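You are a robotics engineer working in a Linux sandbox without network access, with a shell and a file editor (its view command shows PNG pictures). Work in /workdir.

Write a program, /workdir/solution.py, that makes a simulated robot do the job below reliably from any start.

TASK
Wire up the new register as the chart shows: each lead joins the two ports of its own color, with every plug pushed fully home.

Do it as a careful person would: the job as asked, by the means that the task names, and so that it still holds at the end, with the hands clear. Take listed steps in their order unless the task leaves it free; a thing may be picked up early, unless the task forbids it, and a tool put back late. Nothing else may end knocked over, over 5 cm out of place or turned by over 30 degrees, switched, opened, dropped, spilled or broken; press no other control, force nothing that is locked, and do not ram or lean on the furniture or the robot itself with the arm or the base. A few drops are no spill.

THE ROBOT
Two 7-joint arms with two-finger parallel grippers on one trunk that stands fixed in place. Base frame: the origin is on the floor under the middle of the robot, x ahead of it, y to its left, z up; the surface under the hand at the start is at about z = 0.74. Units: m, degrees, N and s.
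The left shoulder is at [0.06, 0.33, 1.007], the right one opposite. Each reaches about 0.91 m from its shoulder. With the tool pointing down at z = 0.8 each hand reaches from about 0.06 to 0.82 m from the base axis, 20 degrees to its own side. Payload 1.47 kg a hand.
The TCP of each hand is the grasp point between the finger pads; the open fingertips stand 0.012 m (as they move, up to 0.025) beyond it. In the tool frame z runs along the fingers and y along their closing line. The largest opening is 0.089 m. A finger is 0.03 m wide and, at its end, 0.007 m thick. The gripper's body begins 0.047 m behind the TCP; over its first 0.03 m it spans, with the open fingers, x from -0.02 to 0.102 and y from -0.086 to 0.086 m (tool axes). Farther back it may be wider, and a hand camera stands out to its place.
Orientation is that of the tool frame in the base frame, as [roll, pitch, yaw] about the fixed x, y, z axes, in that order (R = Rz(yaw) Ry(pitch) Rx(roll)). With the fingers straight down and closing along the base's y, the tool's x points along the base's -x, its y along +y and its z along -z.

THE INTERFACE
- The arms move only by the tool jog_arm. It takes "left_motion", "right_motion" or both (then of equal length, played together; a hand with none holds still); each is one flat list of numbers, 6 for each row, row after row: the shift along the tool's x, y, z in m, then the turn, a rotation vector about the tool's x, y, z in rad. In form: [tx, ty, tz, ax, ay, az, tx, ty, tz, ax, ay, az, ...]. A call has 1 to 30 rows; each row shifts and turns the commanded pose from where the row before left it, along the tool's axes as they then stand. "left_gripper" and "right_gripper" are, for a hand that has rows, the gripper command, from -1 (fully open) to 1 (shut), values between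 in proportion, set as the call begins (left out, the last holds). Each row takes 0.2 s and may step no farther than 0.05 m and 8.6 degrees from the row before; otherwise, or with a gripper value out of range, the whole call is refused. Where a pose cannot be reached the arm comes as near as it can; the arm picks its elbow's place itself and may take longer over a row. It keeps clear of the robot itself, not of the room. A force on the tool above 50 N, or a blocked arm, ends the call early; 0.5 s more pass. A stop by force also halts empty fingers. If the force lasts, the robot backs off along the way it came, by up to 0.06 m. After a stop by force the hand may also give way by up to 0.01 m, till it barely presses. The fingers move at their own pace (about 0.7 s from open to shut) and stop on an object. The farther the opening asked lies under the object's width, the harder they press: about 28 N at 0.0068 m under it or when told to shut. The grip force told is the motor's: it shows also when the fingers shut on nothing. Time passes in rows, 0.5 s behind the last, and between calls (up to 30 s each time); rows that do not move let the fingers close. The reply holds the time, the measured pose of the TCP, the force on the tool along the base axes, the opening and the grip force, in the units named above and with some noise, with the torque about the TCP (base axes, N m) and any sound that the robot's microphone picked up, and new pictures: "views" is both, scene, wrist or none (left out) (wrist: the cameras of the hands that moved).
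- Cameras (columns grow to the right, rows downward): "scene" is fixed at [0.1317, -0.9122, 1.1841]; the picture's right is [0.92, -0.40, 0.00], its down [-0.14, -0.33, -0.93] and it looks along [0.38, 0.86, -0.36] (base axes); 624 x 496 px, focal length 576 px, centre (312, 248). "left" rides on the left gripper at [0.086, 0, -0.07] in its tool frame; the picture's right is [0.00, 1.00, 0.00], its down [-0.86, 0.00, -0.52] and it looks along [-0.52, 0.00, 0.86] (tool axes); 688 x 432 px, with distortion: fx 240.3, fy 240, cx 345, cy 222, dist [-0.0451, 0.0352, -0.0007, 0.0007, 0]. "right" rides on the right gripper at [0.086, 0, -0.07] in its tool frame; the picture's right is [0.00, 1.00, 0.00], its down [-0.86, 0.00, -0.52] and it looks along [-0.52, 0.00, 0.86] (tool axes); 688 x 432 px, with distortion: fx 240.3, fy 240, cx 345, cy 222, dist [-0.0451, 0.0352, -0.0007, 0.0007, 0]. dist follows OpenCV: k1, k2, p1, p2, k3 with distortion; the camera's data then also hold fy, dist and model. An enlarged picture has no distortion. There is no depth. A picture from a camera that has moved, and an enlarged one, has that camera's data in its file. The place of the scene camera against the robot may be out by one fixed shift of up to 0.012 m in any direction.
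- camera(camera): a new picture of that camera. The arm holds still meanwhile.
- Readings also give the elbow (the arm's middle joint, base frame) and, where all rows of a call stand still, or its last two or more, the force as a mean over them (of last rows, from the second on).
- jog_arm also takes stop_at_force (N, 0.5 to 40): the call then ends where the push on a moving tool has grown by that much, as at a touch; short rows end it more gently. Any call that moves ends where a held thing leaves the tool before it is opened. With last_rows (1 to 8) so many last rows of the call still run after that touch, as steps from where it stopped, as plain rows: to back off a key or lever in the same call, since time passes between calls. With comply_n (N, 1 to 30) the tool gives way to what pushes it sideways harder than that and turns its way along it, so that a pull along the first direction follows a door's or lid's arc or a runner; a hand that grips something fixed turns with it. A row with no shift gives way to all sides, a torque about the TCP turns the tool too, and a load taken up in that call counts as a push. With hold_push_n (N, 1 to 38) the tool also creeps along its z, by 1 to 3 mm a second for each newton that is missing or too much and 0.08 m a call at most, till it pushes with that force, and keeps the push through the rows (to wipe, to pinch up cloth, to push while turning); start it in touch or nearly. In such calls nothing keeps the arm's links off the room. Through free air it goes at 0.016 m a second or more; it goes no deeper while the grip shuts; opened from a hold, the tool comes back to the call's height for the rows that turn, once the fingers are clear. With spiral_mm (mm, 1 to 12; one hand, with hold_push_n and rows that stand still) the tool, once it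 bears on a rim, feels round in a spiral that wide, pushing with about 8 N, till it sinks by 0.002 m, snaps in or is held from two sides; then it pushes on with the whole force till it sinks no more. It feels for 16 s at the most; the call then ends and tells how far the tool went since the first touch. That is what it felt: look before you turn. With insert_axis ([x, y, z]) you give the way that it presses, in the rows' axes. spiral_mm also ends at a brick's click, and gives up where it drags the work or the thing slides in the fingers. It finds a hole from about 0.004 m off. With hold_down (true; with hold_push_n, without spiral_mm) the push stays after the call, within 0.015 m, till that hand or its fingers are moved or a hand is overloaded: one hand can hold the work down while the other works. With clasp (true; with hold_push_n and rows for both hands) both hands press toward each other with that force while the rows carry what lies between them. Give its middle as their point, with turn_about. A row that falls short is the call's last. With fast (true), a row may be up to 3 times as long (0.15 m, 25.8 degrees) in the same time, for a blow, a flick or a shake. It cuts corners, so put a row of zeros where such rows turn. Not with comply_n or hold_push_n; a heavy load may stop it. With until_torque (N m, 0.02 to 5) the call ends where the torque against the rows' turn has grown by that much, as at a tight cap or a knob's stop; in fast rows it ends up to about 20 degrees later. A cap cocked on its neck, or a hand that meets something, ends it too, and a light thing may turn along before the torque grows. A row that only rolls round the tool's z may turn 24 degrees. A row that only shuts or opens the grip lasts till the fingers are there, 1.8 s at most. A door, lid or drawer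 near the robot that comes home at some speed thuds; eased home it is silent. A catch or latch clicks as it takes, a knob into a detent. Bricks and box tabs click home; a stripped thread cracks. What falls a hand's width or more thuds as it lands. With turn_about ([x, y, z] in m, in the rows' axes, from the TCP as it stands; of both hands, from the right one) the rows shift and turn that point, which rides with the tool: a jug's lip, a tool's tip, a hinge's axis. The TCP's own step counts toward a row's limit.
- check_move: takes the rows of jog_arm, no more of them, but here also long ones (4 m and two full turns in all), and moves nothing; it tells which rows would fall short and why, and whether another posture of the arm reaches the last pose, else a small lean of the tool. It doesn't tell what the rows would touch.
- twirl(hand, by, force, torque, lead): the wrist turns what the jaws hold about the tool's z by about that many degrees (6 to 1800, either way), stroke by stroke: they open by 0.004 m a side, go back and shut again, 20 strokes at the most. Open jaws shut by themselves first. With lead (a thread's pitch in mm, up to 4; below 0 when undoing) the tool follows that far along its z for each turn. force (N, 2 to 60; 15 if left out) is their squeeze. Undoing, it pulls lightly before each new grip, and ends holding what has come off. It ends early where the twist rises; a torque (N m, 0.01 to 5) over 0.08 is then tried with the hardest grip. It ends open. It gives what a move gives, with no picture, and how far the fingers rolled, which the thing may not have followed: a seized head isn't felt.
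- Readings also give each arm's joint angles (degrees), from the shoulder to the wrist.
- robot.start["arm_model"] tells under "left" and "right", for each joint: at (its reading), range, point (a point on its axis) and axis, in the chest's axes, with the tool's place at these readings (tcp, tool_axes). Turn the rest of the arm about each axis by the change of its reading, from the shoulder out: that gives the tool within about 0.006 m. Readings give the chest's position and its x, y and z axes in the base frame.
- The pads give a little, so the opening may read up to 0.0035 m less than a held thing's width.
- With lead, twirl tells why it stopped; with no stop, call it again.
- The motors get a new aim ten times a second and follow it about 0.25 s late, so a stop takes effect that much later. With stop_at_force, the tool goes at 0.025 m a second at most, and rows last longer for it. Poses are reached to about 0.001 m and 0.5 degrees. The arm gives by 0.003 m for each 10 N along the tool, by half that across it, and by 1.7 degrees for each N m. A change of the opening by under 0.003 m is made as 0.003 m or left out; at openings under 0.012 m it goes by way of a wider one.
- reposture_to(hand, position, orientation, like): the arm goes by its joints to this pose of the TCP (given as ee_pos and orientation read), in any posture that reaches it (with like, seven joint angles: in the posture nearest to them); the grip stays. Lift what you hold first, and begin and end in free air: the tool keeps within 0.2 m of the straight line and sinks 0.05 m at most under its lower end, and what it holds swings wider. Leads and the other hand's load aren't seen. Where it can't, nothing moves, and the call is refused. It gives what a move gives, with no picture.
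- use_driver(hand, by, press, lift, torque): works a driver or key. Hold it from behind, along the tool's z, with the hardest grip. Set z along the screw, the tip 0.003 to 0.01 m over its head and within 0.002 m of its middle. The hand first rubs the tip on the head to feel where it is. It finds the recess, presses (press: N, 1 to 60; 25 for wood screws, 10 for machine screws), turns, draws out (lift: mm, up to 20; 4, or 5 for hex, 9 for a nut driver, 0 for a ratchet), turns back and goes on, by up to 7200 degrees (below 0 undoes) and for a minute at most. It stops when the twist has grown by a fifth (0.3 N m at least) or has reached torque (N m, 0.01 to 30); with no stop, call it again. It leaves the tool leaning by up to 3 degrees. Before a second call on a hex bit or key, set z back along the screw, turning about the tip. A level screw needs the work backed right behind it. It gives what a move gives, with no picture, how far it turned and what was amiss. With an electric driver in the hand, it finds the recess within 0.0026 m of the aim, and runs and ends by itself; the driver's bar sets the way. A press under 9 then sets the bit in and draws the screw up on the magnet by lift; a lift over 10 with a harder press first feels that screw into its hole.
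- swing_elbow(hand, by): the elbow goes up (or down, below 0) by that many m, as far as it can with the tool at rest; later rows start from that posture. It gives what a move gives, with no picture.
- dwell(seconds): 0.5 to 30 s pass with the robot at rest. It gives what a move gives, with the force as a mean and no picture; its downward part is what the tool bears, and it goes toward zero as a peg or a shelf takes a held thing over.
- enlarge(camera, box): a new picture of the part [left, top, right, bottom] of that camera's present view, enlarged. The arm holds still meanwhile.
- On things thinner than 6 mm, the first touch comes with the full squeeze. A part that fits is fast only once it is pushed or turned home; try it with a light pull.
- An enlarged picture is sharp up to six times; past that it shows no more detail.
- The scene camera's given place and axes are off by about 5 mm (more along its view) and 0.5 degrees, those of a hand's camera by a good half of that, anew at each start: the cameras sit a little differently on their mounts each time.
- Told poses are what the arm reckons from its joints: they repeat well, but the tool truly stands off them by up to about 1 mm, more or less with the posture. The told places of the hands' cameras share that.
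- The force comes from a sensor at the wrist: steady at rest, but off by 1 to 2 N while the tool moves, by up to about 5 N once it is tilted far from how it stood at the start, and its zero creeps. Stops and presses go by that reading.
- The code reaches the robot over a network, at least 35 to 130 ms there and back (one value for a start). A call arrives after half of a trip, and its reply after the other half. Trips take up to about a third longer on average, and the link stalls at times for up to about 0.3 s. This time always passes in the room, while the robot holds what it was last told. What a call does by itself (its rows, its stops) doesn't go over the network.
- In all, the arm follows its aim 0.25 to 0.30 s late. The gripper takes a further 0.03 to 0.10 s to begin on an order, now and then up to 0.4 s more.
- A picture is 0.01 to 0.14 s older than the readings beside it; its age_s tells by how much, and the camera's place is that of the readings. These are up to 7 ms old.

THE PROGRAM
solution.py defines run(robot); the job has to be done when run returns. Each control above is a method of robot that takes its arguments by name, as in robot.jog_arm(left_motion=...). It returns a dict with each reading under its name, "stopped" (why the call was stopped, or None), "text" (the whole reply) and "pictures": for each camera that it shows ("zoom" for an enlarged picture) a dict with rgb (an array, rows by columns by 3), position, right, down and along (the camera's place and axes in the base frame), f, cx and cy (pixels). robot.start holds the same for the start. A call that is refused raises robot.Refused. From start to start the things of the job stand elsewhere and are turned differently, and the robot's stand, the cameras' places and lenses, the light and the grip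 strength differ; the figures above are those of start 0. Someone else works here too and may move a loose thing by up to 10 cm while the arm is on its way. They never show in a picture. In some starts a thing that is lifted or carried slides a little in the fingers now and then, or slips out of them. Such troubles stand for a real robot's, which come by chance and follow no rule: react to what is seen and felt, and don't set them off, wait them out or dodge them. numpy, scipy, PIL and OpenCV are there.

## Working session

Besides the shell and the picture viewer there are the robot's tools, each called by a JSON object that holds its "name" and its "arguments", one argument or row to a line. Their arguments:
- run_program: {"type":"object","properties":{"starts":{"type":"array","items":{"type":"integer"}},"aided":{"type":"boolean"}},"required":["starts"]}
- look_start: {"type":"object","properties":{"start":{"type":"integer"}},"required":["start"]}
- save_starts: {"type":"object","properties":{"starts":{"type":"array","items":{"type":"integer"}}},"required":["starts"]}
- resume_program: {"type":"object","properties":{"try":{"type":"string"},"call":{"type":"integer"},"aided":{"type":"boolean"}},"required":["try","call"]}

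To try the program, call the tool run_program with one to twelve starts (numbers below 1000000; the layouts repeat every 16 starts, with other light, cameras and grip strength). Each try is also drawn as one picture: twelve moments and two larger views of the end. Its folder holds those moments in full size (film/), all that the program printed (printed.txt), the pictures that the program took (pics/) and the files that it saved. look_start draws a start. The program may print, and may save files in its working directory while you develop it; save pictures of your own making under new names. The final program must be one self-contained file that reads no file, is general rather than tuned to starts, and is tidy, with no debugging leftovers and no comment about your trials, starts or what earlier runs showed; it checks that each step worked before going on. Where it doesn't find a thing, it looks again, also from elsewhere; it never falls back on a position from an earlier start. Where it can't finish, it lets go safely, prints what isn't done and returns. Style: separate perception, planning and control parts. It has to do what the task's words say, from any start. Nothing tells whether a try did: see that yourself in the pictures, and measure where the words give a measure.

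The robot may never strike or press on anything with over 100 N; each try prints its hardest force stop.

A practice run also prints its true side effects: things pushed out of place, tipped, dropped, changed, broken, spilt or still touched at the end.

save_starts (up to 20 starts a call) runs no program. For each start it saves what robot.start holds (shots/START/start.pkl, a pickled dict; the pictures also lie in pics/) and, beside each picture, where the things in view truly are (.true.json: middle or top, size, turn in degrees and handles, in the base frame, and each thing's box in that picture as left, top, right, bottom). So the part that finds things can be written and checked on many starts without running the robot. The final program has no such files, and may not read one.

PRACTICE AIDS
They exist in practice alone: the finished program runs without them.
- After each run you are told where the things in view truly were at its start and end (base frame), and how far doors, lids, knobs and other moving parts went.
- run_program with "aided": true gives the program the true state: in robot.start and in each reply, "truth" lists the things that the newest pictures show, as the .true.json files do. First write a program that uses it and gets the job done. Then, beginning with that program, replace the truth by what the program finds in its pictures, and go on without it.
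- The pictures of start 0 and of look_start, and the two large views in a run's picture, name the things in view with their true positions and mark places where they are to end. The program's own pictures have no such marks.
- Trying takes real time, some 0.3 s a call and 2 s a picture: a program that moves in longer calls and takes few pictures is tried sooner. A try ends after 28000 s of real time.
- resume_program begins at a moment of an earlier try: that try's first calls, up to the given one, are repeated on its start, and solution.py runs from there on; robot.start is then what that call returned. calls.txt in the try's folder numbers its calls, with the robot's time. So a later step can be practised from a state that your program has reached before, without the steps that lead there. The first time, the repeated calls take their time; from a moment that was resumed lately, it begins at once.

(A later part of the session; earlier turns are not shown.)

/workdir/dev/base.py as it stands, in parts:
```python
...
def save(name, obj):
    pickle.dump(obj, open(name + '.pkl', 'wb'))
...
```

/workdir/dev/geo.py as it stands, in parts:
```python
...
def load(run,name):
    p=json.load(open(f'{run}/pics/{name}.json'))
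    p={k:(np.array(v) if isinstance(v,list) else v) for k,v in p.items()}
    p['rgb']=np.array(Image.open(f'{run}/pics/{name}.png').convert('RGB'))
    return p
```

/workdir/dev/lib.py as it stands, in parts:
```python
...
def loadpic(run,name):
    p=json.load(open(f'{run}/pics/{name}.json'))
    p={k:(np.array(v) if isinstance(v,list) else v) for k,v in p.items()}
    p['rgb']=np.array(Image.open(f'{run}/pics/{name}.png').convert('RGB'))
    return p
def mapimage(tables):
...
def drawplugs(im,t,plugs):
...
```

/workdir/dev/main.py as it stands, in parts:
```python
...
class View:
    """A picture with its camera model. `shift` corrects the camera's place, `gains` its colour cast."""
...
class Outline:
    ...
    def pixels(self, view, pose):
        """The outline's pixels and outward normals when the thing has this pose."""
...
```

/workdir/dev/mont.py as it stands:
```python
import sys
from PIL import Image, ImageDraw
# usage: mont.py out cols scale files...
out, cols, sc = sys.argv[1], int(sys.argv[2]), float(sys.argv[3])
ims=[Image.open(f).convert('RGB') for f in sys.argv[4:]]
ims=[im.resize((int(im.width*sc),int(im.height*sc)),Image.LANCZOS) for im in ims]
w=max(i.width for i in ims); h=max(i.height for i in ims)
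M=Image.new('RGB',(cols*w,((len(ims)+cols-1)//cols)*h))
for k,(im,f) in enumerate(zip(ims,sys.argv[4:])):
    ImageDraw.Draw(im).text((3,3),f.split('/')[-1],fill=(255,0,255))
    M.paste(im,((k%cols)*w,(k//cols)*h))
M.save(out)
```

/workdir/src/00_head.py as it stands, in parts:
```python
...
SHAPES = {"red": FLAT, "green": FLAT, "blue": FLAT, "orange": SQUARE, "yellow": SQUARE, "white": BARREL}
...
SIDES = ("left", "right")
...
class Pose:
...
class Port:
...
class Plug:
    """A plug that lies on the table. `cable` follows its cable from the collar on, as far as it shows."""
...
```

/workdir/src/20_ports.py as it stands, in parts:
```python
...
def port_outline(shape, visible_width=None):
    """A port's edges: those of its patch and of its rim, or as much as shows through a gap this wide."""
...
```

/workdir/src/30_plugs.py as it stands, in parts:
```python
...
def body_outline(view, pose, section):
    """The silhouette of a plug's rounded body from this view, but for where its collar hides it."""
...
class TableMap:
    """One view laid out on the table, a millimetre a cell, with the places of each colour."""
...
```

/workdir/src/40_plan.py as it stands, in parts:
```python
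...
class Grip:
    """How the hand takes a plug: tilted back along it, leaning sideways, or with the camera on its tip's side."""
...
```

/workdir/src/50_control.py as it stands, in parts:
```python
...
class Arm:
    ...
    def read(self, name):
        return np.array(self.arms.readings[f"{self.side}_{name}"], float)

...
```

{"name": "run_program", "arguments": {
  "starts": [0,1,3,13],
  "aided": true
}}

```text
start 0: the program ran to its end; ended at 141 s after 76 calls; force stops 0; side effects: none; picture: runs/009_start0/film.png
truly, at the start (base frame, m): white lead middle [0.402, 0.199, 0.743]; white plug middle [0.426, 0.032, 0.746], turned -166.0 degrees; white plug middle [0.451, 0.094, 0.746], turned -166.0 degrees; blue lead middle [0.531, -0.299, 0.743]; blue plug middle [0.492, -0.135, 0.745], turned 8.0 degrees; blue plug middle [0.537, -0.184, 0.745], turned 8.0 degrees; red lead middle [0.327, 0.037, 0.743]; red plug middle [0.344, -0.131, 0.745], turned -168.0 degrees; red plug middle [0.371, -0.07, 0.745], turned -168.0 degrees; green lead middle [0.405, -0.393, 0.743]; green plug middle [0.425, -0.226, 0.745], turned -13.0 degrees; green plug middle [0.45, -0.287, 0.745], turned -13.0 degrees; orange lead middle [0.493, 0.157, 0.743]; orange plug middle [0.526, -0.011, 0.747], turned -163.0 degrees; orange plug middle [0.548, 0.052, 0.747], turned -163.0 degrees; yellow lead middle [0.351, -0.403, 0.744]
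truly, at the end (base frame, m): white lead middle [0.402, 0.2, 0.743]; white plug middle [0.434, 0.036, 0.746], turned -158.0 degrees; white plug middle [0.451, 0.094, 0.746], turned -166.0 degrees; blue lead middle [0.476, 0.06, 0.753]; blue plug middle [0.583, 0.234, 0.775], turned -89.0 degrees; blue plug middle [0.564, -0.138, 0.745], turned -142.0 degrees; red lead middle [0.313, 0.05, 0.742]; red plug middle [0.344, -0.131, 0.745], turned -168.0 degrees; red plug middle [0.432, 0.009, 0.745], turned -129.0 degrees; green lead middle [0.405, -0.393, 0.743]; green plug middle [0.424, -0.225, 0.745], turned -15.0 degrees; green plug middle [0.45, -0.287, 0.745], turned -12.0 degrees; orange lead middle [0.482, 0.159, 0.743]; orange plug middle [0.481, -0.012, 0.747], turned -168.0 degrees; orange plug middle [0.548, 0.053, 0.747], turned -163.0 degrees; yellow lead middle [0.351, -0.402, 0.744]
orange lead: the plug did not get to its place; trying anew
blue lead: the fingers do not hold the plug by its sides; trying anew
blue lead: the fingers do not hold the plug by its sides; trying anew
Not done: the red, green, blue, orange, yellow, white lead(s).
clock 140.9 calls 76

start 1: the program ran to its end; ended at 173 s after 100 calls; force stops 0; side effects: none; picture: runs/009_start1/film.png
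truly, at the start (base frame, m): white lead middle [0.457, 0.227, 0.743]; white plug middle [0.429, 0.061, 0.746], turned 177.0 degrees; white plug middle [0.471, 0.112, 0.746], turned 177.0 degrees; blue lead middle [0.455, -0.395, 0.743]; blue plug middle [0.541, -0.253, 0.745], turned -37.0 degrees; blue plug middle [0.542, -0.316, 0.745], turned -38.0 degrees; red lead middle [0.363, 0.145, 0.743]; red plug middle [0.334, -0.021, 0.745], turned 176.0 degrees; red plug middle [0.377, 0.03, 0.745], turned 176.0 degrees; green lead middle [0.538, -0.255, 0.745]; green plug middle [0.478, -0.102, 0.745], turned 21.0 degrees; green plug middle [0.534, -0.138, 0.745], turned 21.0 degrees; orange lead middle [0.52, 0.154, 0.743]; orange plug middle [0.509, -0.016, 0.747], turned -178.0 degrees; orange plug middle [0.546, 0.039, 0.747], turned -178.0 degrees; yellow lead middle [0.373, -0.365, 0.744]
truly, at the end (base frame, m): white lead middle [0.457, 0.227, 0.743]; white plug middle [0.429, 0.061, 0.746], turned 177.0 degrees; white plug middle [0.471, 0.112, 0.746], turned 177.0 degrees; blue lead middle [0.412, -0.317, 0.744]; blue plug middle [0.44, -0.126, 0.745], turned -15.0 degrees; blue plug middle [0.551, -0.311, 0.745], turned -57.0 degrees; red lead middle [0.363, 0.145, 0.743]; red plug middle [0.334, -0.021, 0.745], turned 176.0 degrees; red plug middle [0.377, 0.03, 0.745], turned 176.0 degrees; green lead middle [0.458, -0.249, 0.755]; green plug middle [0.583, -0.122, 0.776], turned -90.0 degrees; green plug middle [0.583, -0.305, 0.776], turned -90.0 degrees; orange lead middle [0.514, 0.154, 0.743]; orange plug middle [0.483, -0.016, 0.747], turned 179.0 degrees; orange plug middle [0.546, 0.039, 0.747], turned -178.0 degrees; yellow lead middle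 [0.359, -0.36, 0.743]
orange lead: the plug did not get to its place; trying anew
Not done: the red, blue, orange, yellow, white lead(s).
clock 172.6 calls 100

start 3: the program ran to its end; ended at 170 s after 79 calls; force stops 0; side effects: none; picture: runs/009_start3/film.png
truly, at the start (base frame, m): white lead middle [0.584, 0.041, 0.743]; white plug middle [0.507, -0.111, 0.746], turned 164.0 degrees; white plug middle [0.553, -0.065, 0.747], turned 150.0 degrees; blue lead middle [0.634, -0.375, 0.743]; blue plug middle [0.579, -0.218, 0.745], turned 20.0 degrees; blue plug middle [0.634, -0.256, 0.745], turned 20.0 degrees; red lead middle [0.41, 0.041, 0.742]; red plug middle [0.437, -0.125, 0.745], turned -165.0 degrees; red plug middle [0.461, -0.063, 0.745], turned -165.0 degrees; green lead middle [0.515, -0.47, 0.743]; green plug middle [0.51, -0.302, 0.745], turned -4.0 degrees; green plug middle [0.545, -0.358, 0.745], turned -4.0 degrees; orange lead middle [0.562, 0.092, 0.745]; orange plug middle [0.62, -0.065, 0.747], turned -150.0 degrees; orange plug middle [0.632, -0.006, 0.747], turned -157.0 degrees; yellow lead middle [0.451, -0.43, 0.743]
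truly, at the end (base frame, m): white lead middle [0.534, -0.046, 0.743]; white plug middle [0.522, -0.206, 0.746], turned -177.0 degrees; white plug middle [0.474, -0.146, 0.747], turned 141.0 degrees; blue lead middle [0.634, -0.375, 0.743]; blue plug middle [0.579, -0.218, 0.745], turned 20.0 degrees; blue plug middle [0.634, -0.256, 0.745], turned 20.0 degrees; red lead middle [0.41, 0.041, 0.742]; red plug middle [0.437, -0.125, 0.745], turned -165.0 degrees; red plug middle [0.461, -0.063, 0.745], turned -165.0 degrees; green lead middle [0.515, -0.47, 0.743]; green plug middle [0.51, -0.302, 0.745], turned -4.0 degrees; green plug middle [0.545, -0.358, 0.745], turned -4.0 degrees; orange lead middle [0.535, -0.219, 0.751]; orange plug middle [0.608, -0.107, 0.752], turned -95.0 degrees; orange plug middle [0.685, -0.266, 0.776], turned -91.0 degrees; yellow lead middle [0.451, -0.43, 0.743]
Not done: the red, green, blue, orange, yellow, white lead(s).
clock 169.8 calls 79

start 13: the program ran to its end; ended at 224 s after 115 calls; force stops 0; side effects: none; picture: runs/009_start13/film.png
truly, at the start (base frame, m): white lead middle [0.395, 0.21, 0.743]; white plug middle [0.351, 0.047, 0.746], turned 171.0 degrees; white plug middle [0.398, 0.094, 0.746], turned 171.0 degrees; blue lead middle [0.41, -0.247, 0.744]; blue plug middle [0.477, -0.094, 0.746], turned -31.0 degrees; blue plug middle [0.489, -0.159, 0.746], turned -30.0 degrees; red lead middle [0.327, 0.306, 0.743]; red plug middle [0.31, 0.138, 0.745], turned 180.0 degrees; red plug middle [0.349, 0.192, 0.745], turned 180.0 degrees; green lead middle [0.426, -0.174, 0.743]; green plug middle [0.351, -0.024, 0.745], turned 21.0 degrees; green plug middle [0.407, -0.059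, 0.745], turned 22.0 degrees; orange lead middle [0.437, 0.188, 0.743]; orange plug middle [0.429, 0.02, 0.747], turned -156.0 degrees; orange plug middle [0.443, 0.085, 0.747], turned -156.0 degrees; yellow lead middle [0.262, -0.241, 0.743]
truly, at the end (base frame, m): white lead middle [0.394, 0.21, 0.743]; white plug middle [0.351, 0.047, 0.746], turned 171.0 degrees; white plug middle [0.398, 0.094, 0.746], turned 172.0 degrees; blue lead middle [0.455, 0.071, 0.744]; blue plug middle [0.435, 0.309, 0.749], turned -59.0 degrees; blue plug middle [0.546, -0.149, 0.747], turned -99.0 degrees; red lead middle [0.327, 0.306, 0.743]; red plug middle [0.31, 0.138, 0.745], turned 180.0 degrees; red plug middle [0.349, 0.192, 0.745], turned 180.0 degrees; green lead middle [0.495, -0.091, 0.743]; green plug middle [0.42, 0.056, 0.746], turned 38.0 degrees; green plug middle [0.497, 0.028, 0.745], turned 9.0 degrees; orange lead middle [0.411, -0.173, 0.762]; orange plug middle [0.535, -0.066, 0.776], turned -89.0 degrees; yellow lead middle [0.266, -0.278, 0.743]; yellow plug middle [0.336, -0.136, 0.747], turned -44.0 degrees
blue lead: the plug did not get to its place; trying anew
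blue lead: the plug did not get to its place; trying anew
Not done: the red, green, blue, yellow, white lead(s).
clock 224.4 calls 115
```

```bash
cd /workdir; cut -c1-290 runs/009_start0/log.txt
```

```text
   #1 t1.4 jog4 L [369.9, 220.3, 993.7] [-179.8, -12.0, 179.8] F[0.1, 0.4, -0.2] w88.8 q[46.0, -21.0, -25.0, 130.0, -4.0, 80.0, -156.0] R [369.9, -220.4, 993.3] [180.0, -11.9, -180.0] F[-0.2, 0.6, 0.3] w88.8 q[80.0, -34.0, -52.0, 129.0, -19.0, 84.0, -140.0] {'left_gripper': -1.0, 'right_gr
   #2 enlarge {'camera': 'left', 'box': [192, 182, 502, 338]} [(433, 688, 3)]
camera_shift: [2.0, -3.3, 2.9] (0.1s)
   #3 enlarge {'camera': 'right', 'box': [189, 183, 500, 339]} [(433, 688, 3)]
camera_shift: [-2.9, -2.0, -3.4] (0.1s)
   #4 t3.4 jog5 L [404.4, 219.4, 1013.9] [179.6, 20.0, 180.0] F[-0.6, -1.1, -0.2] w88.8 q[39.0, -39.0, -15.0, 147.0, -23.0, 54.0, -143.0] R [404.0, -319.3, 1013.9] [-179.8, 20.1, -179.8] F[0.1, -1.0, 0.4] w88.8 q[58.0, -60.0, -40.0, 148.0, -47.0, 70.0, -140.0]   
   #5 camera {'camera': 'left'} [(432, 688, 3)]
   #6 camera {'camera': 'right'} [(432, 688, 3)]
survey: ('[599.1, -98.2, 740.0] [0.0, 0.0, -0.1]', [('white', [600.0, 323.2]), ('white', [599.3, 7.1]), ('yellow', [598.9, -210.6]), ('green', [598.7, -305.0]), ('yellow', [598.2, -519.6]), ('green', [599.1, -126.3]), ('orange', [598.4, -414.9]), ('orange', [599.0, -166.7]), ('blue', [599.
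   #7 t10.6 jog26 L [386.0, 142.9, 988.7] [179.9, -15.9, 0.1] F[0.0, -0.8, 0.3] w88.8 q[6.0, -33.0, 25.0, 145.0, 7.0, 51.0, 26.0] R [385.6, -338.3, 989.1] [-179.6, -15.8, -0.6] F[0.4, -0.5, 0.3] w88.8 q[12.0, -44.0, -12.0, 154.0, -11.0, 54.0, 8.0] {'left_gripper': -1.0, 'right_gripper': -1
   #8 camera {'camera': 'left'} [(432, 688, 3)]
   #9 camera {'camera': 'right'} [(432, 688, 3)]
loose_plugs: red[344.0, -129.0]h-77s1.49r[0.0, 0.0] red[370.0, -70.0]h-81s1.46r[0.0, 0.0] green[425.0, -228.0]h78s1.45r[0.0, 0.0] green[451.0, -289.0]h78s1.44r[0.0, 0.0] blue[492.0, -137.0]h97s1.47r[0.0, 0.0] blue[538.0, -185.0]h97s1.47r[0.0, 0.0] orange[546.0, 54.0]h-72s1.46r[0.0, 0.0] or
   #10 check every row is in reach 5.1s
choose_job: right orange[525.0, -9.0]h-73s1.45r[0.0, 0.0] Grip(tilt=5.0, lean=0.0, is_reversed=False) -> PORT [582.0, -415.0, 775.0] turns 108 72 cost 4.18 (0.1s)
   #11 t20.8 jog17 L [321.7, 499.9, 1006.6] [179.9, -0.1, -0.2] F[-0.3, -0.6, -0.1] w88.8 q[-10.0, -35.0, -19.0, 140.0, -11.0, 74.0, -22.0] R [521.9, -1.9, 830.0] [-179.9, 5.4, 107.8] F[0.1, 0.3, -0.4] w26.9 q[39.0, 29.0, -3.0, 101.0, -5.0, 52.0, -68.0] {'right_gripper': 0.393}  
   #12 enlarge {'camera': 'right', 'box': [271, 136, 422, 258]} [(433, 688, 3)]
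look_at_plug: orange[526.0, -9.0]h-73s1.45r[0.0, 0.0] moved [0.4, 1.0, 0.0] [0.0, 0.0, -0.2] (0.5s)
   #13 t22.3 jog1 R [523.1, -3.3, 796.7] [179.8, 5.0, 107.3] F[0.4, -0.1, -0.1] w26.9   
   #14 t24.1 jog1 R [524.1, -1.7, 767.2] [-179.8, 4.7, 107.3] F[0.2, 0.0, 0.1] w26.9 {'stop_at_force': 4.0}  
   #15 t25.3 jog2 R [524.1, -1.7, 767.1] [-179.8, 4.7, 107.3] F[0.3, 0.0, 0.0] w16.8 q[38.0, 35.0, -2.0, 102.0, -5.0, 44.0, -67.0] {'right_gripper': 1.0}  
pick_up: [-5.9, -0.0, 20.7] [-180.0, -5.0, -180.0] (0.5s)
   #16 t26.9 jog16 R [524.0, -4.0, 767.1] [-179.8, 4.9, 107.2] F[0.5, -0.3, 0.3] w16.8 q[11.0, 40.0, 30.0, 101.0, -31.0, 49.0, -50.0] {'stop_at_force': 6.0}  stopped in row 1 (right hand): the force on the tool changed by as much as was asked; the commanded pose now lies on the row's line,
   #17 t29.2 jog1 R [477.8, -3.3, 767.1] [-179.9, 4.9, 107.4] F[0.5, -0.3, -0.1] w16.8 {'stop_at_force': 12.0}  
   #18 t30.1 jog1 R [478.5, -2.3, 769.3] [-179.9, 4.9, 107.4] F[0.4, -0.1, -0.3] w16.8 {'stop_at_force': 4.0}  
   #19 t31.3 jog2 R [478.4, -2.6, 769.2] [-179.9, 4.9, 107.4] F[0.2, 0.1, -0.3] w26.9 q[11.0, 34.0, 31.0, 111.0, -31.0, 46.0, -47.0] {'right_gripper': 0.398}  
   #20 t33.5 jog1 R [478.3, -2.6, 809.7] [-179.9, 4.9, 107.4] F[0.3, 0.0, -0.1] w26.9 {'stop_at_force': 12.0}  
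do_job: SETBACK the plug did not get to its place
   #21 t37.5 jog17 L [386.3, 142.3, 988.8] [179.9, -15.9, 0.1] F[-0.3, -0.7, 0.0] w88.8 q[6.0, -32.0, 25.0, 145.0, 7.0, 51.0, 26.0] R [384.9, -338.1, 988.6] [179.8, -16.2, -0.1] F[0.2, -0.9, -0.2] w88.3 q[-28.0, -47.0, 22.0, 154.0, 22.0, 56.0, -20.0] {'left_gripper': -1.0, 'right_gripper':
   #22 camera {'camera': 'left'} [(432, 688, 3)]
   #23 camera {'camera': 'right'} [(432, 688, 3)]
loose_plugs: red[344.0, -129.0]h-77s1.49r[0.0, 0.0] red[369.0, -70.0]h-81s1.46r[0.0, 0.0] green[425.0, -228.0]h78s1.44r[0.0, 0.0] green[451.0, -288.0]h78s1.44r[0.0, 0.0] blue[538.0, -185.0]h97s1.47r[0.0, 0.0] blue[492.0, -137.0]h97s1.47r[0.0, 0.0] orange[479.0, -10.0]h-78s1.46r[0.0, 0.0] o
   #24 check every row is in reach 4.3s
choose_job: left blue[492.0, -137.0]h97s1.47r[0.0, 0.0] Grip(tilt=5.0, lean=0.0, is_reversed=False) -> PORT [584.0, 233.0, 775.0] turns -83 -97 cost 4.88 (0.1s)
   #25 t46.6 jog13 L [492.1, -143.8, 831.3] [180.0, 5.1, -83.6] F[0.1, -0.2, -0.2] w27.6 q[28.0, 50.0, 32.0, 72.0, -28.0, 70.0, -21.0] R [320.7, -499.4, 1007.1] [180.0, 0.2, 0.2] F[0.3, 0.2, 0.0] w88.3 q[-41.0, -33.0, 6.0, 140.0, 4.0, 73.0, -37.0] {'left_gripper': 0.371}  
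   #26 enlarge {'camera': 'left', 'box': [271, 134, 419, 254]} [(433, 688, 3)]
look_at_plug: blue[492.0, -134.0]h97s1.45r[0.0, 0.0] moved [2.8, 0.0, 0.0] [0.0, 0.0, 0.7] (0.5s)
   #27 t48.1 jog1 L [492.2, -140.1, 796.6] [-179.9, 5.1, -82.8] F[-0.2, -0.4, -0.1] w27.6   
   #28 t49.9 jog1 L [492.7, -141.7, 766.6] [-179.9, 5.0, -82.8] F[0.2, -0.1, -0.1] w27.6 {'stop_at_force': 4.0}  
   #29 t51.1 jog2 L [492.6, -141.7, 766.8] [-179.9, 5.0, -82.3] F[-0.1, -0.2, 0.2] w17.9 q[29.0, 54.0, 29.0, 74.0, -30.0, 63.0, -19.0] {'left_gripper': 1.0}  
pick_up: [-5.8, -0.0, 21.9] [180.0, -5.0, 180.0] (0.5s)
   #30 t72.8 jog20 L [548.4, 233.0, 795.1] [-179.8, 5.1, 179.9] F[0.1, -0.2, -0.2] w17.9 q[-36.0, 27.0, 48.0, 125.0, -36.0, 36.0, -143.0] {'stop_at_force': 6.0}  
   #31 enlarge {'camera': 'left', 'box': [306, 229, 387, 358]} [(433, 688, 3)]
measure_held_plug: [-2.4, 0.3, 2.0] [-0.0, -1.4, 0.4] (0.1s)
measure_port: [0.2, 1.9, 1.7] [0.0, 0.0, 0.0] at [600.0, 235.1, 776.7] [0.0, 0.0, -0.1] (0.1s)
   #32 t74.1 jog1 L [562.5, 235.5, 796.2] [-179.9, 3.3, 179.1] F[0.1, -0.6, 0.2] w17.9 {'stop_at_force': 4.0}  
   #33 t74.9 jog1 L [566.3, 235.2, 796.1] [179.8, 3.9, 179.6] F[0.1, -0.5, 0.0] w17.9 {'stop_at_force': 4.0}  
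   #34 t76.1 jog1 L [568.2, 234.3, 796.0] [-179.9, 3.3, 179.2] F[-0.2, -0.8, -0.1] w17.9 {'stop_at_force': 4.0}  stopped in row 1 (left hand): the force on the tool changed by as much as was asked; the commanded pose now lies on the row's line, as far along as the tool got
   #35 t76.9 jog1 L [569.0, 234.6, 796.8] [-179.7, 3.7, 179.7] F[-1.9, -1.8, 0.9] w17.9   
   #36 t77.7 jog1 L [569.9, 234.8, 796.8] [180.0, 3.6, 179.5] F[-4.2, -1.2, 4.1] w17.9   
   #37 t78.5 jog1 L [570.4, 235.0, 796.9] [-180.0, 3.3, 179.5] F[-7.5, -0.2, 3.7] w17.9   
   #38 t79.2 jog1 L [570.8, 235.1, 797.1] [179.9, 3.2, 179.5] F[-10.6, 0.3, 4.6] w17.9   
   #39 t80.0 jog1 L [572.0, 235.1, 797.2] [179.9, 2.9, 179.5] F[-12.3, 0.6, 3.9] w17.9   
   #40 t80.8 jog1 L [572.5, 235.2, 797.0] [179.9, 3.3, 179.4] F[-14.9, 1.4, 4.6] w17.9   
   #41 t81.6 jog1 L [572.7, 235.2, 797.3] [179.8, 3.0, 179.3] F[-18.7, 1.2, 5.1] w17.9   
   #42 t82.4 jog1 L [573.8, 235.1, 797.0] [179.8, 3.4, 179.1] F[-17.9, 0.5, 4.1] w17.9   
   #43 t83.2 jog1 L [577.1, 235.3, 797.0] [-179.7, 3.7, 179.5] F[-14.7, -0.2, 1.6] w17.9  snap 
   #44 t84.0 jog1 L [577.4, 235.3, 797.1] [-179.8, 3.5, 179.5] F[-19.9, 0.7, 4.6] w17.9   
   #45 t84.8 jog1 L [577.2, 235.3, 796.8] [-179.5, 4.1, 179.7] F[-2.4, -2.3, -4.5] w17.9   
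   #46 t85.6 jog1 L [577.1, 235.3, 796.8] [-179.5, 4.2, 179.7] F[-0.2, -3.3, -5.2] w17.9   
   #47 t86.4 jog1 L [577.0, 235.3, 796.7] [-179.6, 4.4, 179.7] F[-2.0, -2.3, -4.2] w17.9   
   #48 t87.2 jog1 L [577.0, 235.3, 796.7] [-179.6, 4.4, 179.7] F[-1.9, -2.4, -4.0] w17.9   
   #49 t88.0 jog1 L [576.9, 235.3, 796.6] [-179.7, 4.6, 179.8] F[-0.3, -2.0, -3.2] w17.9   
   #50 t88.8 jog1 L [576.9, 235.3, 796.6] [-179.7, 4.6, 179.7] F[0.1, -1.4, -3.2] w17.9   
push_home: True blue tip [6.9, 0.4, 1.0] (0.0s)
   #51 t90.0 jog2 L [576.7, 235.4, 797.7] [-179.7, 4.6, 179.7] F[-0.1, -0.3, 0.2] w28.1 q[-34.0, 31.0, 46.0, 118.0, -36.0, 40.0, -145.0] {'left_gripper': 0.373}  
   #52 t92.2 jog1 L [576.7, 235.3, 837.4] [-179.7, 4.7, 179.7] F[-0.1, -0.5, 0.2] w28.1 {'stop_at_force': 12.0}  
do_job: OK (0.8s)
   #53 t98.2 jog27 L [386.1, 142.3, 988.3] [180.0, -16.4, -0.1] F[-0.1, -0.8, 0.3] w88.3 q[-41.0, -65.0, 56.0, 141.0, 52.0, 73.0, -10.0] R [384.9, -337.5, 988.8] [180.0, -16.2, -0.1] F[0.4, -0.8, 0.2] w88.3 q[-27.0, -47.0, 21.0, 154.0, 22.0, 56.0, -19.0] {'left_gripper': -1.0, 'right_gripp
   #54 camera {'camera': 'left'} [(432, 688, 3)]
   #55 camera {'camera': 'right'} [(432, 688, 3)]
loose_plugs: red[344.0, -130.0]h-77s1.49r[0.0, 0.0] red[427.0, 6.0]h-46s1.32r[0.42, 0.0] green[451.0, -290.0]h78s1.44r[0.0, 0.0] green[424.0, -227.0]h77s1.43r[0.0, 0.0] blue[551.0, -152.0]h-52s1.42r[0.0, 0.0] orange[546.0, 54.0]h-72s1.45r[0.0, 0.0] orange[479.0, -10.0]h-78s1.45r[0.0, 0.0] 
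   #56 check every row is in reach 4.6s
   #57 check every row is in reach 0.3s
choose_job: right blue[551.0, -152.0]h-52s1.42r[0.0, 0.0] Grip(tilt=0, lean=24, is_reversed=False) -> REST [509.0, -62.0, 745.0] turns 129 0 cost 2.66 (0.1s)
   #58 t109.0 jog21 L [320.1, 500.0, 1007.3] [180.0, 0.0, -0.3] F[0.0, 0.0, 0.1] w88.3 q[-66.0, -37.0, 26.0, 140.0, 16.0, 75.0, -49.0] R [541.5, -154.0, 836.1] [156.5, -0.1, 128.3] F[0.6, -0.4, 0.7] w28.3 q[18.0, 10.0, 3.0, 136.0, 31.0, 12.0, -136.0] {'right_gripper': 0.371}  
   #59 enlarge {'camera': 'right', 'box': [223, 135, 363, 277]} [(433, 688, 3)]
look_at_plug: blue[551.0, -151.0]h-52s1.47r[0.0, 0.0] moved [-0.4, 1.0, 0.0] [0.0, 0.0, 0.0] (0.3s)
   #60 t110.1 jog1 R [540.7, -152.9, 802.5] [155.7, 0.1, 128.3] F[0.5, -0.5, 0.4] w28.3   
   #61 t112.0 jog1 R [541.0, -152.0, 772.5] [155.8, 0.1, 128.7] F[0.5, -0.6, 1.0] w28.3 {'stop_at_force': 4.0}  
   #62 t113.5 jog2 R [541.1, -152.2, 773.2] [155.8, 0.1, 128.7] F[0.5, -0.5, 2.5] w0.0 q[8.0, 21.0, 16.0, 135.0, 44.0, 2.0, -151.0] {'right_gripper': 1.0}  
pick_up: SETBACK the fingers do not hold the plug by its sides
   #63 t114.7 jog2 R [541.0, -152.3, 772.6] [155.9, -0.1, 128.7] F[0.5, -0.6, 0.6] w9.9 q[8.0, 21.0, 16.0, 135.0, 44.0, 2.0, -151.0] {'right_gripper': 0.775}  
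   #64 t116.9 jog1 R [541.0, -152.9, 813.0] [155.9, -0.1, 128.7] F[0.3, -0.5, 0.5] w9.9 {'stop_at_force': 12.0}  
do_job: SETBACK the fingers do not hold the plug by its sides
   #65 t121.7 jog21 L [387.8, 142.3, 988.9] [179.9, -15.6, 0.3] F[0.2, -1.2, 0.2] w88.3 q[-42.0, -64.0, 56.0, 140.0, 51.0, 74.0, -10.0] R [385.4, -337.0, 988.6] [179.9, -16.2, -0.1] F[0.5, -0.9, 0.5] w88.8 q[-22.0, -46.0, 18.0, 154.0, 18.0, 55.0, -16.0] {'left_gripper': -1.0, 'right_grippe
   #66 camera {'camera': 'left'} [(432, 688, 3)]
   #67 camera {'camera': 'right'} [(432, 688, 3)]
loose_plugs: red[344.0, -130.0]h-78s1.49r[0.0, 0.0] red[428.0, 7.0]h-45s1.32r[0.45, 0.0] green[451.0, -290.0]h78s1.45r[0.0, 0.0] green[424.0, -228.0]h77s1.44r[0.0, 0.0] blue[557.0, -147.0]h-52s1.42r[0.0, 0.0] orange[546.0, 54.0]h-72s1.46r[0.0, 0.0] orange[479.0, -10.0]h-78s1.45r[0.0, 0.0] 
   #68 check every row is in reach 4.9s
   #69 check every row is in reach 0.5s
choose_job: right blue[557.0, -147.0]h-52s1.42r[0.0, 0.0] Grip(tilt=0, lean=24, is_reversed=False) -> REST [509.0, -56.0, 745.0] turns 128 0 cost 2.85 (0.1s)
   #70 t133.1 jog21 L [321.0, 500.8, 1006.8] [179.9, -0.1, -0.2] F[0.0, -0.2, 0.1] w88.3 q[-66.0, -37.0, 26.0, 140.0, 16.0, 75.0, -49.0] R [547.0, -148.4, 836.2] [156.4, -0.3, 128.0] F[0.0, -0.7, 0.6] w27.6 q[24.0, 11.0, -2.0, 135.0, 33.0, 13.0, -137.0] {'right_gripper': 0.371}  
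   #71 enlarge {'camera': 'right', 'box': [224, 136, 364, 278]} [(433, 688, 3)]
look_at_plug: blue[557.0, -145.0]h-52s1.47r[0.0, 0.0] moved [-0.6, 1.2, 0.0] [0.0, 0.0, 0.1] (0.3s)
   #72 t134.2 jog1 R [547.3, -147.7, 803.2] [155.6, 0.0, 127.9] F[0.3, -0.1, 0.6] w27.6   
   #73 t136.1 jog1 R [547.3, -145.4, 771.6] [156.1, 0.2, 128.0] F[0.4, -0.6, 0.7] w27.6 {'stop_at_force': 4.0}  
   #74 t137.5 jog2 R [548.0, -145.1, 773.3] [155.9, 0.2, 128.0] F[0.3, -0.4, 3.9] w0.0 q[15.0, 22.0, 10.0, 133.0, 47.0, 3.0, -151.0] {'right_gripper': 1.0}  
pick_up: SETBACK the fingers do not hold the plug by its sides
   #75 t138.7 jog2 R [547.6, -145.5, 772.8] [155.8, 0.2, 128.1] F[0.0, -0.8, 3.4] w9.9 q[14.0, 22.0, 10.0, 133.0, 47.0, 2.0, -152.0] {'right_gripper': 0.775}  
   #76 t140.9 jog1 R [547.0, -146.4, 812.1] [155.9, 0.2, 128.0] F[0.2, -0.5, 0.5] w9.9 {'stop_at_force': 12.0}  
do_job: SETBACK the fingers do not hold the plug by its sides
```

```bash
cd /workdir; cat > dev/show.sh <<'E'
#!/bin/bash
# show.sh run : the main lines of a log
grep -E "^(choose_job|look_at_plug|pick_up|measure_|push_home|feel_home|do_job|Trace|  File|[A-Za-z]*Error|NOTE)|stopped|REFUSED|fall short|rep" /workdir/runs/$1/log.txt | sed -e 's/Grip(tilt=//; s/lean=//; s/is_reversed=//; s/the force on the tool changed by as much as was asked.*/FORCE/; s/ ([0-9.]*s)$//' | cut -c1-${2:-200}
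E
chmod +x dev/show.sh; for s in 1 3 13; do echo == $s; dev/show.sh 009_start$s; done; python dev/mont.py /tmp/a.png 4 0.6 runs/009_start0/pics/0{12,26,31,59}_zoom.png $(for s in 1 3 13; do grep -B1 measure_held runs/009_start$s/log.txt | grep -o '#[0-9]*' | tr -d '#' | while read n; do printf "runs/009_start$s/pics/%03d_zoom.png " $n; done; done); ls runs/009_start0/pics | head -30
```

```text
== 1
choose_job: right orange[509.0, -14.0]h-87s1.46r[0.0, 0.0] 5.0, 0.0, False) -> PORT [585.0, -416.0, 775.0] turns 93 87 cost 4.43
look_at_plug: orange[509.0, -16.0]h-89s1.46r[0.0, 0.0] moved [2.0, -0.7, 0.0] [0.0, 0.0, -1.2]
pick_up: [-5.4, 0.0, 20.5] [-180.0, -5.0, -180.0]
   #16 t26.8 jog18 R [507.0, -10.0, 766.6] [179.9, 4.9, 91.4] F[0.2, -1.1, 2.4] w16.8 q[14.0, 36.0, 25.0, 105.0, -26.0, 47.0, -37.0] {'stop_at_force': 6.0}  stopped in row 1 (right hand): FORCE
do_job: SETBACK the plug did not get to its place
choose_job: right blue[541.0, -254.0]h52s1.50r[0.0, 0.0] 0, -14, False) -> REST [437.0, -134.0, 745.0] turns -128 -0 cost 1.97
look_at_plug: blue[542.0, -252.0]h53s1.48r[0.0, 0.0] moved [1.6, 0.5, 0.0] [0.0, 0.0, 0.4]
pick_up: [-5.1, 0.9, 24.8] [-165.8, -0.2, 179.6]
do_job: OK
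choose_job: right green[531.0, -140.0]h77s1.48r[0.0, 0.0] 5.0, 0.0, False) -> PORT [585.0, -305.0, 775.0] turns -103 -77 cost 5.04
look_at_plug: green[531.0, -137.0]h78s1.46r[0.0, 0.0] moved [2.2, 0.4, 0.0] [0.0, 0.0, 0.8]
pick_up: [-5.4, -0.0, 21.4] [-180.0, -5.0, -180.0]
measure_held_plug: [3.4, 0.3, 0.3] [0.0, -0.3, -0.1]
measure_port: [-1.5, 0.1, 1.5] [0.0, 0.0, 0.0] at [599.8, -305.3, 776.5] [0.0, 0.0, -0.1]
push_home: True green tip [13.0, 0.1, -0.2]
do_job: OK
   #67 t129.6 rep0 R [387.8, -338.3, 989.3] [-180.0, -15.9, 0.1] F[-0.5, 0.0, -0.6] w88.4 q[17.0, -44.0, -16.0, 154.0, -15.0, 54.0, 10.0] {'hand': 'right', 'position': [0.387925153911472, -0.338070871
choose_job: left green[475.0, -99.0]h79s1.48r[0.05, 0.0] 5.0, 0.0, False) -> PORT [586.0, -125.0, 775.0] turns -101 -79 cost 0.81
look_at_plug: green[476.0, -98.0]h79s1.48r[0.02, 0.0] moved [2.0, -0.6, 0.0] [0.0, 0.0, -0.1]
pick_up: [-5.0, 0.0, 22.3] [180.0, -5.0, 180.0]
measure_held_plug: [1.0, 0.3, -0.2] [0.0, 0.0, -0.2]
measure_port: [-0.3, 3.0, 1.0] [0.0, 0.0, 0.0] at [601.3, -121.6, 776.0] [0.0, 0.0, -0.1]
push_home: True green tip [9.8, 0.2, 0.0]
do_job: OK
== 3
choose_job: right orange[631.0, -4.0]h-67s1.49r[0.0, 0.0] 5.0, 0.0, False) -> PORT [684.0, -267.0, 775.0] turns 114 66 cost 4.58
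look_at_plug: orange[631.0, -6.0]h-67s1.45r[0.0, 0.0] moved [1.5, -0.1, 0.0] [0.0, 0.0, -0.6]
pick_up: [-5.4, 0.0, 20.2] [-180.0, -5.0, -180.0]
measure_held_plug: [-0.0, -0.1, -0.2] [0.0, 0.4, 0.2]
measure_port: [-1.6, 0.5, 1.3] [0.0, 0.0, 0.0] at [698.2, -266.7, 776.3] [0.0, 0.0, -0.2]
push_home: True orange tip [14.2, -0.0, -0.5]
do_job: OK
choose_job: right orange[662.0, -85.0]h-27s1.47SIDEr[0.0, 0.0] 0, 24, False) -> REST [610.0, -175.0, 748.0] turns 153 0 cost 2.39
look_at_plug: orange[662.0, -86.0]h-25s1.45SIDEr[0.0, 0.0] moved [0.6, -0.9, 0.0] [0.0, 0.0, 2.2]
pick_up: [-5.2, -2.0, 24.9] [156.1, -0.0, -179.8]
do_job: OK
choose_job: right orange[618.0, -156.0]h-26s1.44SIDEr[0.0, 0.0] 0, 0, False) -> REST [585.0, -156.0, 748.0] turns 154 0 cost 1.24
look_at_plug: orange[618.0, -157.0]h-25s1.45SIDEr[0.0, 0.0] moved [0.4, -0.8, 0.0] [0.0, 0.0, 0.3]
pick_up: [-5.2, 0.4, 17.1] [179.8, 0.0, -179.9]
do_job: OK
choose_job: right orange[603.0, -85.0]h14s1.44SIDEr[0.0, 0.0] 0, 0, False) -> REST [610.0, -115.0, 748.0] turns 194 -0 cost 1.16
look_at_plug: orange[607.0, -86.0]h13s1.45r[0.05, 0.0] moved [3.1, -1.4, -1.5] [0.0, 0.0, -1.3]
pick_up: [-5.6, 1.0, 22.0] [179.8, -0.2, 180.0]
do_job: OK
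== 13
choose_job: left blue[478.0, -93.0]h59s1.49r[0.0, 0.0] 5.0, 0.0, False) -> PORT [532.0, 334.0, 775.0] turns -122 -58 cost 4.16
look_at_plug: blue[478.0, -92.0]h59s1.49r[0.0, 0.0] moved [0.5, 0.4, 0.0] [0.0, 0.0, 0.0]
pick_up: [-5.1, -0.0, 22.1] [180.0, -5.0, 180.0]
   #16 t48.0 jog16 L [448.7, 316.4, 833.1] [-179.7, 5.3, -177.4] F[1.5, -4.1, -0.6] w18.0 q[12.0, -5.0, -10.0, 149.0, -2.0, 31.0, -174.0] {'stop_at_force': 6.0}  stopped in row 13 (left hand): FORCE
do_job: SETBACK the plug did not get to its place
choose_job: right orange[471.0, 35.0]h-37s1.29r[0.02, 0.0] 5.0, 0.0, False) -> PORT [536.0, -315.0, 775.0] turns 142 38 cost 4.92
look_at_plug: orange[472.0, 38.0]h-36s1.41r[0.02, 0.0] moved [-1.5, 3.0, 0.0] [0.0, 0.0, 1.5]
   #28 t76.3 jog1 R [466.7, 42.2, 766.3] [179.9, 5.1, 144.0] F[0.0, 0.0, 0.1] w26.8 {'stop_at_force': 4.0}  stopped in row 1 (right hand): FORCE
pick_up: [-4.8, 0.0, 21.0] [-180.0, -5.0, -180.0]
measure_held_plug: [-0.3, -0.0, -0.1] [-0.0, 0.2, 0.1]
measure_port: [-2.5, -0.3, 1.6] [0.0, 0.0, 0.0] at [549.4, -315.5, 776.6] [0.0, 0.0, 0.3]
push_home: True orange tip [14.4, 0.1, -0.8]
do_job: OK
   #59 t132.0 rep0 R [338.2, -240.1, 989.4] [-179.8, -16.0, 0.1] F[0.5, -0.1, -0.1] w88.9 q[-14.0, -59.0, 28.0, 157.0, 25.0, 64.0, -3.0] {'hand': 'right', 'position': [0.33810823302993104, -0.23964631
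choose_job: left orange[472.0, -19.0]h64s1.41r[0.0, 0.0] 5.0, 0.0, False) -> PORT [535.0, -64.0, 775.0] turns -116 -64 cost 0.09
look_at_plug: orange[472.0, -18.0]h64s1.46r[0.0, 0.0] moved [0.4, 0.6, 0.0] [0.0, 0.0, -0.6]
pick_up: [-3.9, -0.0, 19.7] [180.0, -5.0, 180.0]
measure_held_plug: [1.8, -0.1, -0.6] [0.0, 0.8, 0.1]
measure_port: [-2.0, -1.5, 1.5] [0.0, 0.0, 0.0] at [548.5, -65.6, 776.5] [0.0, 0.0, 0.3]
push_home: True orange tip [16.6, -0.1, -1.0]
do_job: OK
   #102 t194.4 rep0 L [335.3, 240.7, 989.1] [-179.9, -15.9, 0.3] F[0.3, 0.0, 0.0] w88.9 q[22.0, -52.0, 0.0, 158.0, -7.0, 59.0, 25.0] {'hand': 'left', 'position': [0.3355387710164496, 0.240346808160024
choose_job: left blue[435.0, 260.0]h-3s1.41r[0.07, 0.0] 13, 0.0, False) -> PORT [532.0, 334.0, 775.0] turns -183 3 cost 4.84
look_at_plug: blue[436.0, 261.0]h-2s1.30r[0.14, 0.0] moved [0.8, 1.2, -0.0] [0.0, 0.0, 0.4]
pick_up: [-3.0, -0.0, 28.5] [-180.0, -13.0, -180.0]
   #111 t215.8 jog7 L [445.0, 317.9, 837.1] [-179.6, 13.3, -179.8] F[1.3, -5.8, -1.1] w18.0 q[60.0, -18.0, -63.0, 154.0, -38.0, 25.0, -151.0] {'stop_at_force': 6.0}  stopped in row 5 (left hand): FORC
   #113 t221.1 jog2 L [427.4, 318.4, 772.2] [-179.8, 13.2, -179.8] F[0.6, -3.1, -0.3] w18.0 q[93.0, -20.0, -103.0, 155.0, -67.0, 18.0, -128.0] {'stop_at_force': 4.0}  stopped in row 2 (left hand): FOR
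do_job: SETBACK the plug did not get to its place
000_left.json
000_left.png
000_right.json
000_right.png
000_scene.json
000_scene.png
002_zoom.json
002_zoom.png
003_zoom.json
003_zoom.png
005_left.json
005_left.png
006_right.json
006_right.png
009_left.json
009_left.png
010_right.json
010_right.png
014_zoom.json
014_zoom.png
027_left.json
027_left.png
028_right.json
028_right.png
032_zoom.json
032_zoom.png
039_zoom.json
039_zoom.png
066_left.json
066_left.pngTraceback (most recent call last):
  File "/workdir/dev/mont.py", line 5, in <module>
    ims=[Image.open(f).convert('RGB') for f in sys.argv[4:]]
         ~~~~~~~~~~^^^
    fp = builtins.open(filename, "rb")
FileNotFoundError: [Errno 2] No such file or directory: 'runs/009_start0/pics/012_zoom.png'
```

```bash
cd /workdir; sed -n '1,16p' runs/009_start0/calls.txt | tr '\n' ';'; wc -l runs/009_start0/calls.txt; cat >> dev/lib.py <<'E'
import re, os
def picnames(run):
    """my call number -> picture name"""
    ns=[int(m.group(1)) for m in re.finditer(r'#(\d+) (camera|enlarge)',open(f'/workdir/runs/{run}/log.txt').read())]
    fs=sorted((os.path.basename(f)[:-4] for f in glob.glob(f'/workdir/runs/{run}/pics/*.png') if not os.path.basename(f).startswith('000')),key=lambda n:int(n.split('_')[0]))
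    return dict(zip(ns,fs))
def pic(run,n): return loadpic(f'/workdir/runs/{run}',picnames(run)[n])
def dump(run): return pickle.load(open(f'/workdir/runs/{run}/dump.pkl','rb'))
def sheet(ims,cols,size=None,out='/tmp/a.png'):
    ims=[cv2.resize(i,size,interpolation=cv2.INTER_AREA) if size else i for i in ims]
    while len(ims)%cols: ims.append(ims[0]*0)
    Image.fromarray(np.vstack([np.hstack(ims[cols*i:cols*i+cols]) for i in range(len(ims)//cols)])).save(out)
def label(im,t): cv2.putText(im,t,(4,18),0,0.6,(255,0,255),2); return im
def overviews(run,scale=0.6):
    D=dump(run); S=[d for k,n,d in D if k=='survey'][0]; row=Pose(*S['row']); ports=[Port(c,Pose(p,R)) for c,p,R in S['ports']]
    ims=[]
    for k,n,d in D:
        if k=='loose_plugs':
            T=[TableMap(View(pic(run,n-1+i),*S['cal'][c]),row,ports) for i,c in enumerate(SIDES)]
            pl=[Plug(c,Pose(p,R),o,cable=cb) for c,p,R,o,cb in d['plugs']]
            im=np.ascontiguousarray(drawplugs(mapimage(T),T[0],pl)[::-1,::-1][:,80:1120])
            ims.append(label(cv2.resize(im,None,fx=scale,fy=scale,interpolation=cv2.INTER_AREA),f'{run} #{n}'))
    return ims
E
cat > /tmp/t4.py <<'E'
import sys; sys.path.insert(0,'dev')
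from lib import *
ims=[]
for run in sys.argv[1:]:
    D=dump(run); S=[d for k,n,d in D if k=='survey'][0]
    log=open(f'runs/{run}/log.txt').read()
    for (k,n,d),(k2,_,d2) in zip(D,D[1:]):
        if k=='measure_held_plug':
            p=pic(run,n); side='left' if re.search(rf"#{n} enlarge \{{'camera': 'left'",log) else 'right'
            v=View(p,*S['cal'][side]); im=p['rgb'].copy(); sh=SHAPES[d['colour']]
            for key,col in (('expected',(255,255,0)),('out',(0,255,255))):
                if d[key]:
                    pl=Pose(*d[key])
                    for q in body_outline(v,pl,(sh.width,sh.height)).pixels(v,pl)[0][::2]: cv2.circle(im,tuple(q.round().astype(int)),1,col,-1)
            if d2['out']:
                for q in port_outline(sh,sh.width-0.004).pixels(v,Pose(*d2['out']))[0][::2]: cv2.circle(im,tuple(q.round().astype(int)),1,(255,0,255),-1)
            ims.append(label(np.ascontiguousarray(im[:,214:474]),f'{run[-7:]} {n} {side[0]}'))
sheet(ims,6)
E
python /tmp/t4.py 009_start{0,1,3,13}
```

```text
1 1.4 s jog_arm;2 1.5 s enlarge;3 1.7 s enlarge;4 3.4 s jog_arm;5 3.4 s camera;6 3.5 s camera;7 10.6 s jog_arm;8 10.6 s camera;9 10.9 s camera;10 16.7 s check_move;11 20.8 s jog_arm;12 20.9 s enlarge;13 22.3 s jog_arm;14 24.1 s jog_arm;15 25.3 s jog_arm;16 26.9 s jog_arm;76 runs/009_start0/calls.txt
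```

View /tmp/a.png

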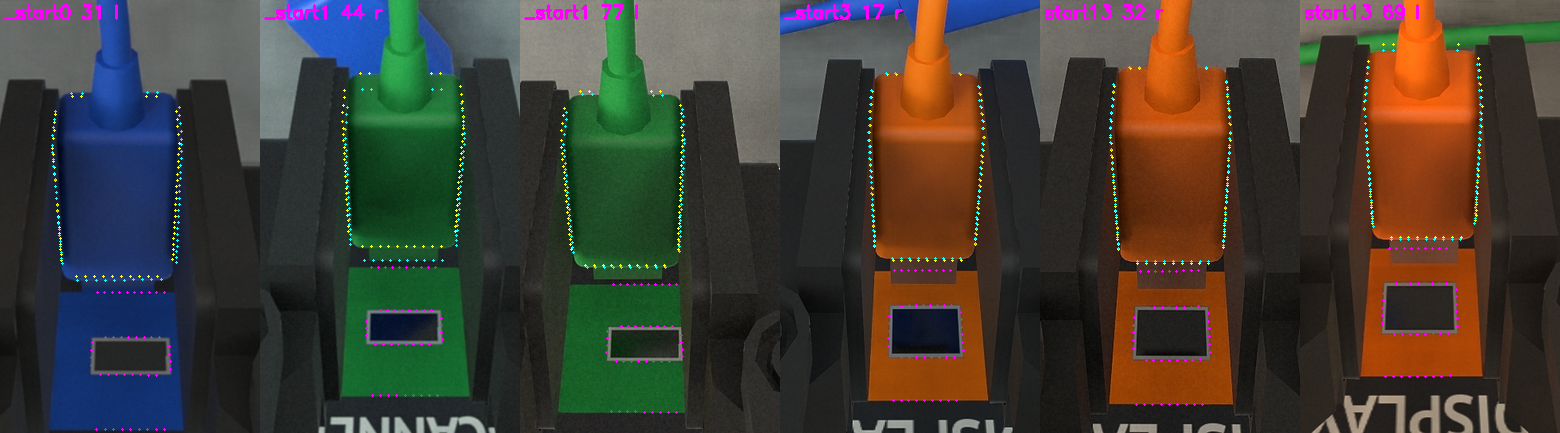

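```bash
cd /workdir; cat > dev/ov.py <<'E'
import sys; sys.path.insert(0,'/workdir/dev')
from lib import *
ims=[]
for a in sys.argv[3:]:
    run,*sl=a.split(':'); o=overviews(run,float(sys.argv[2]))
    ims+=o[int(sl[0]):int(sl[1])] if sl else o
sheet(ims,int(sys.argv[1]))
E
python dev/ov.py 3 0.6 009_start0:1:4 009_start1:1:4 009_start3:1:4 009_start13:1:4
```

```text
(no output)
```

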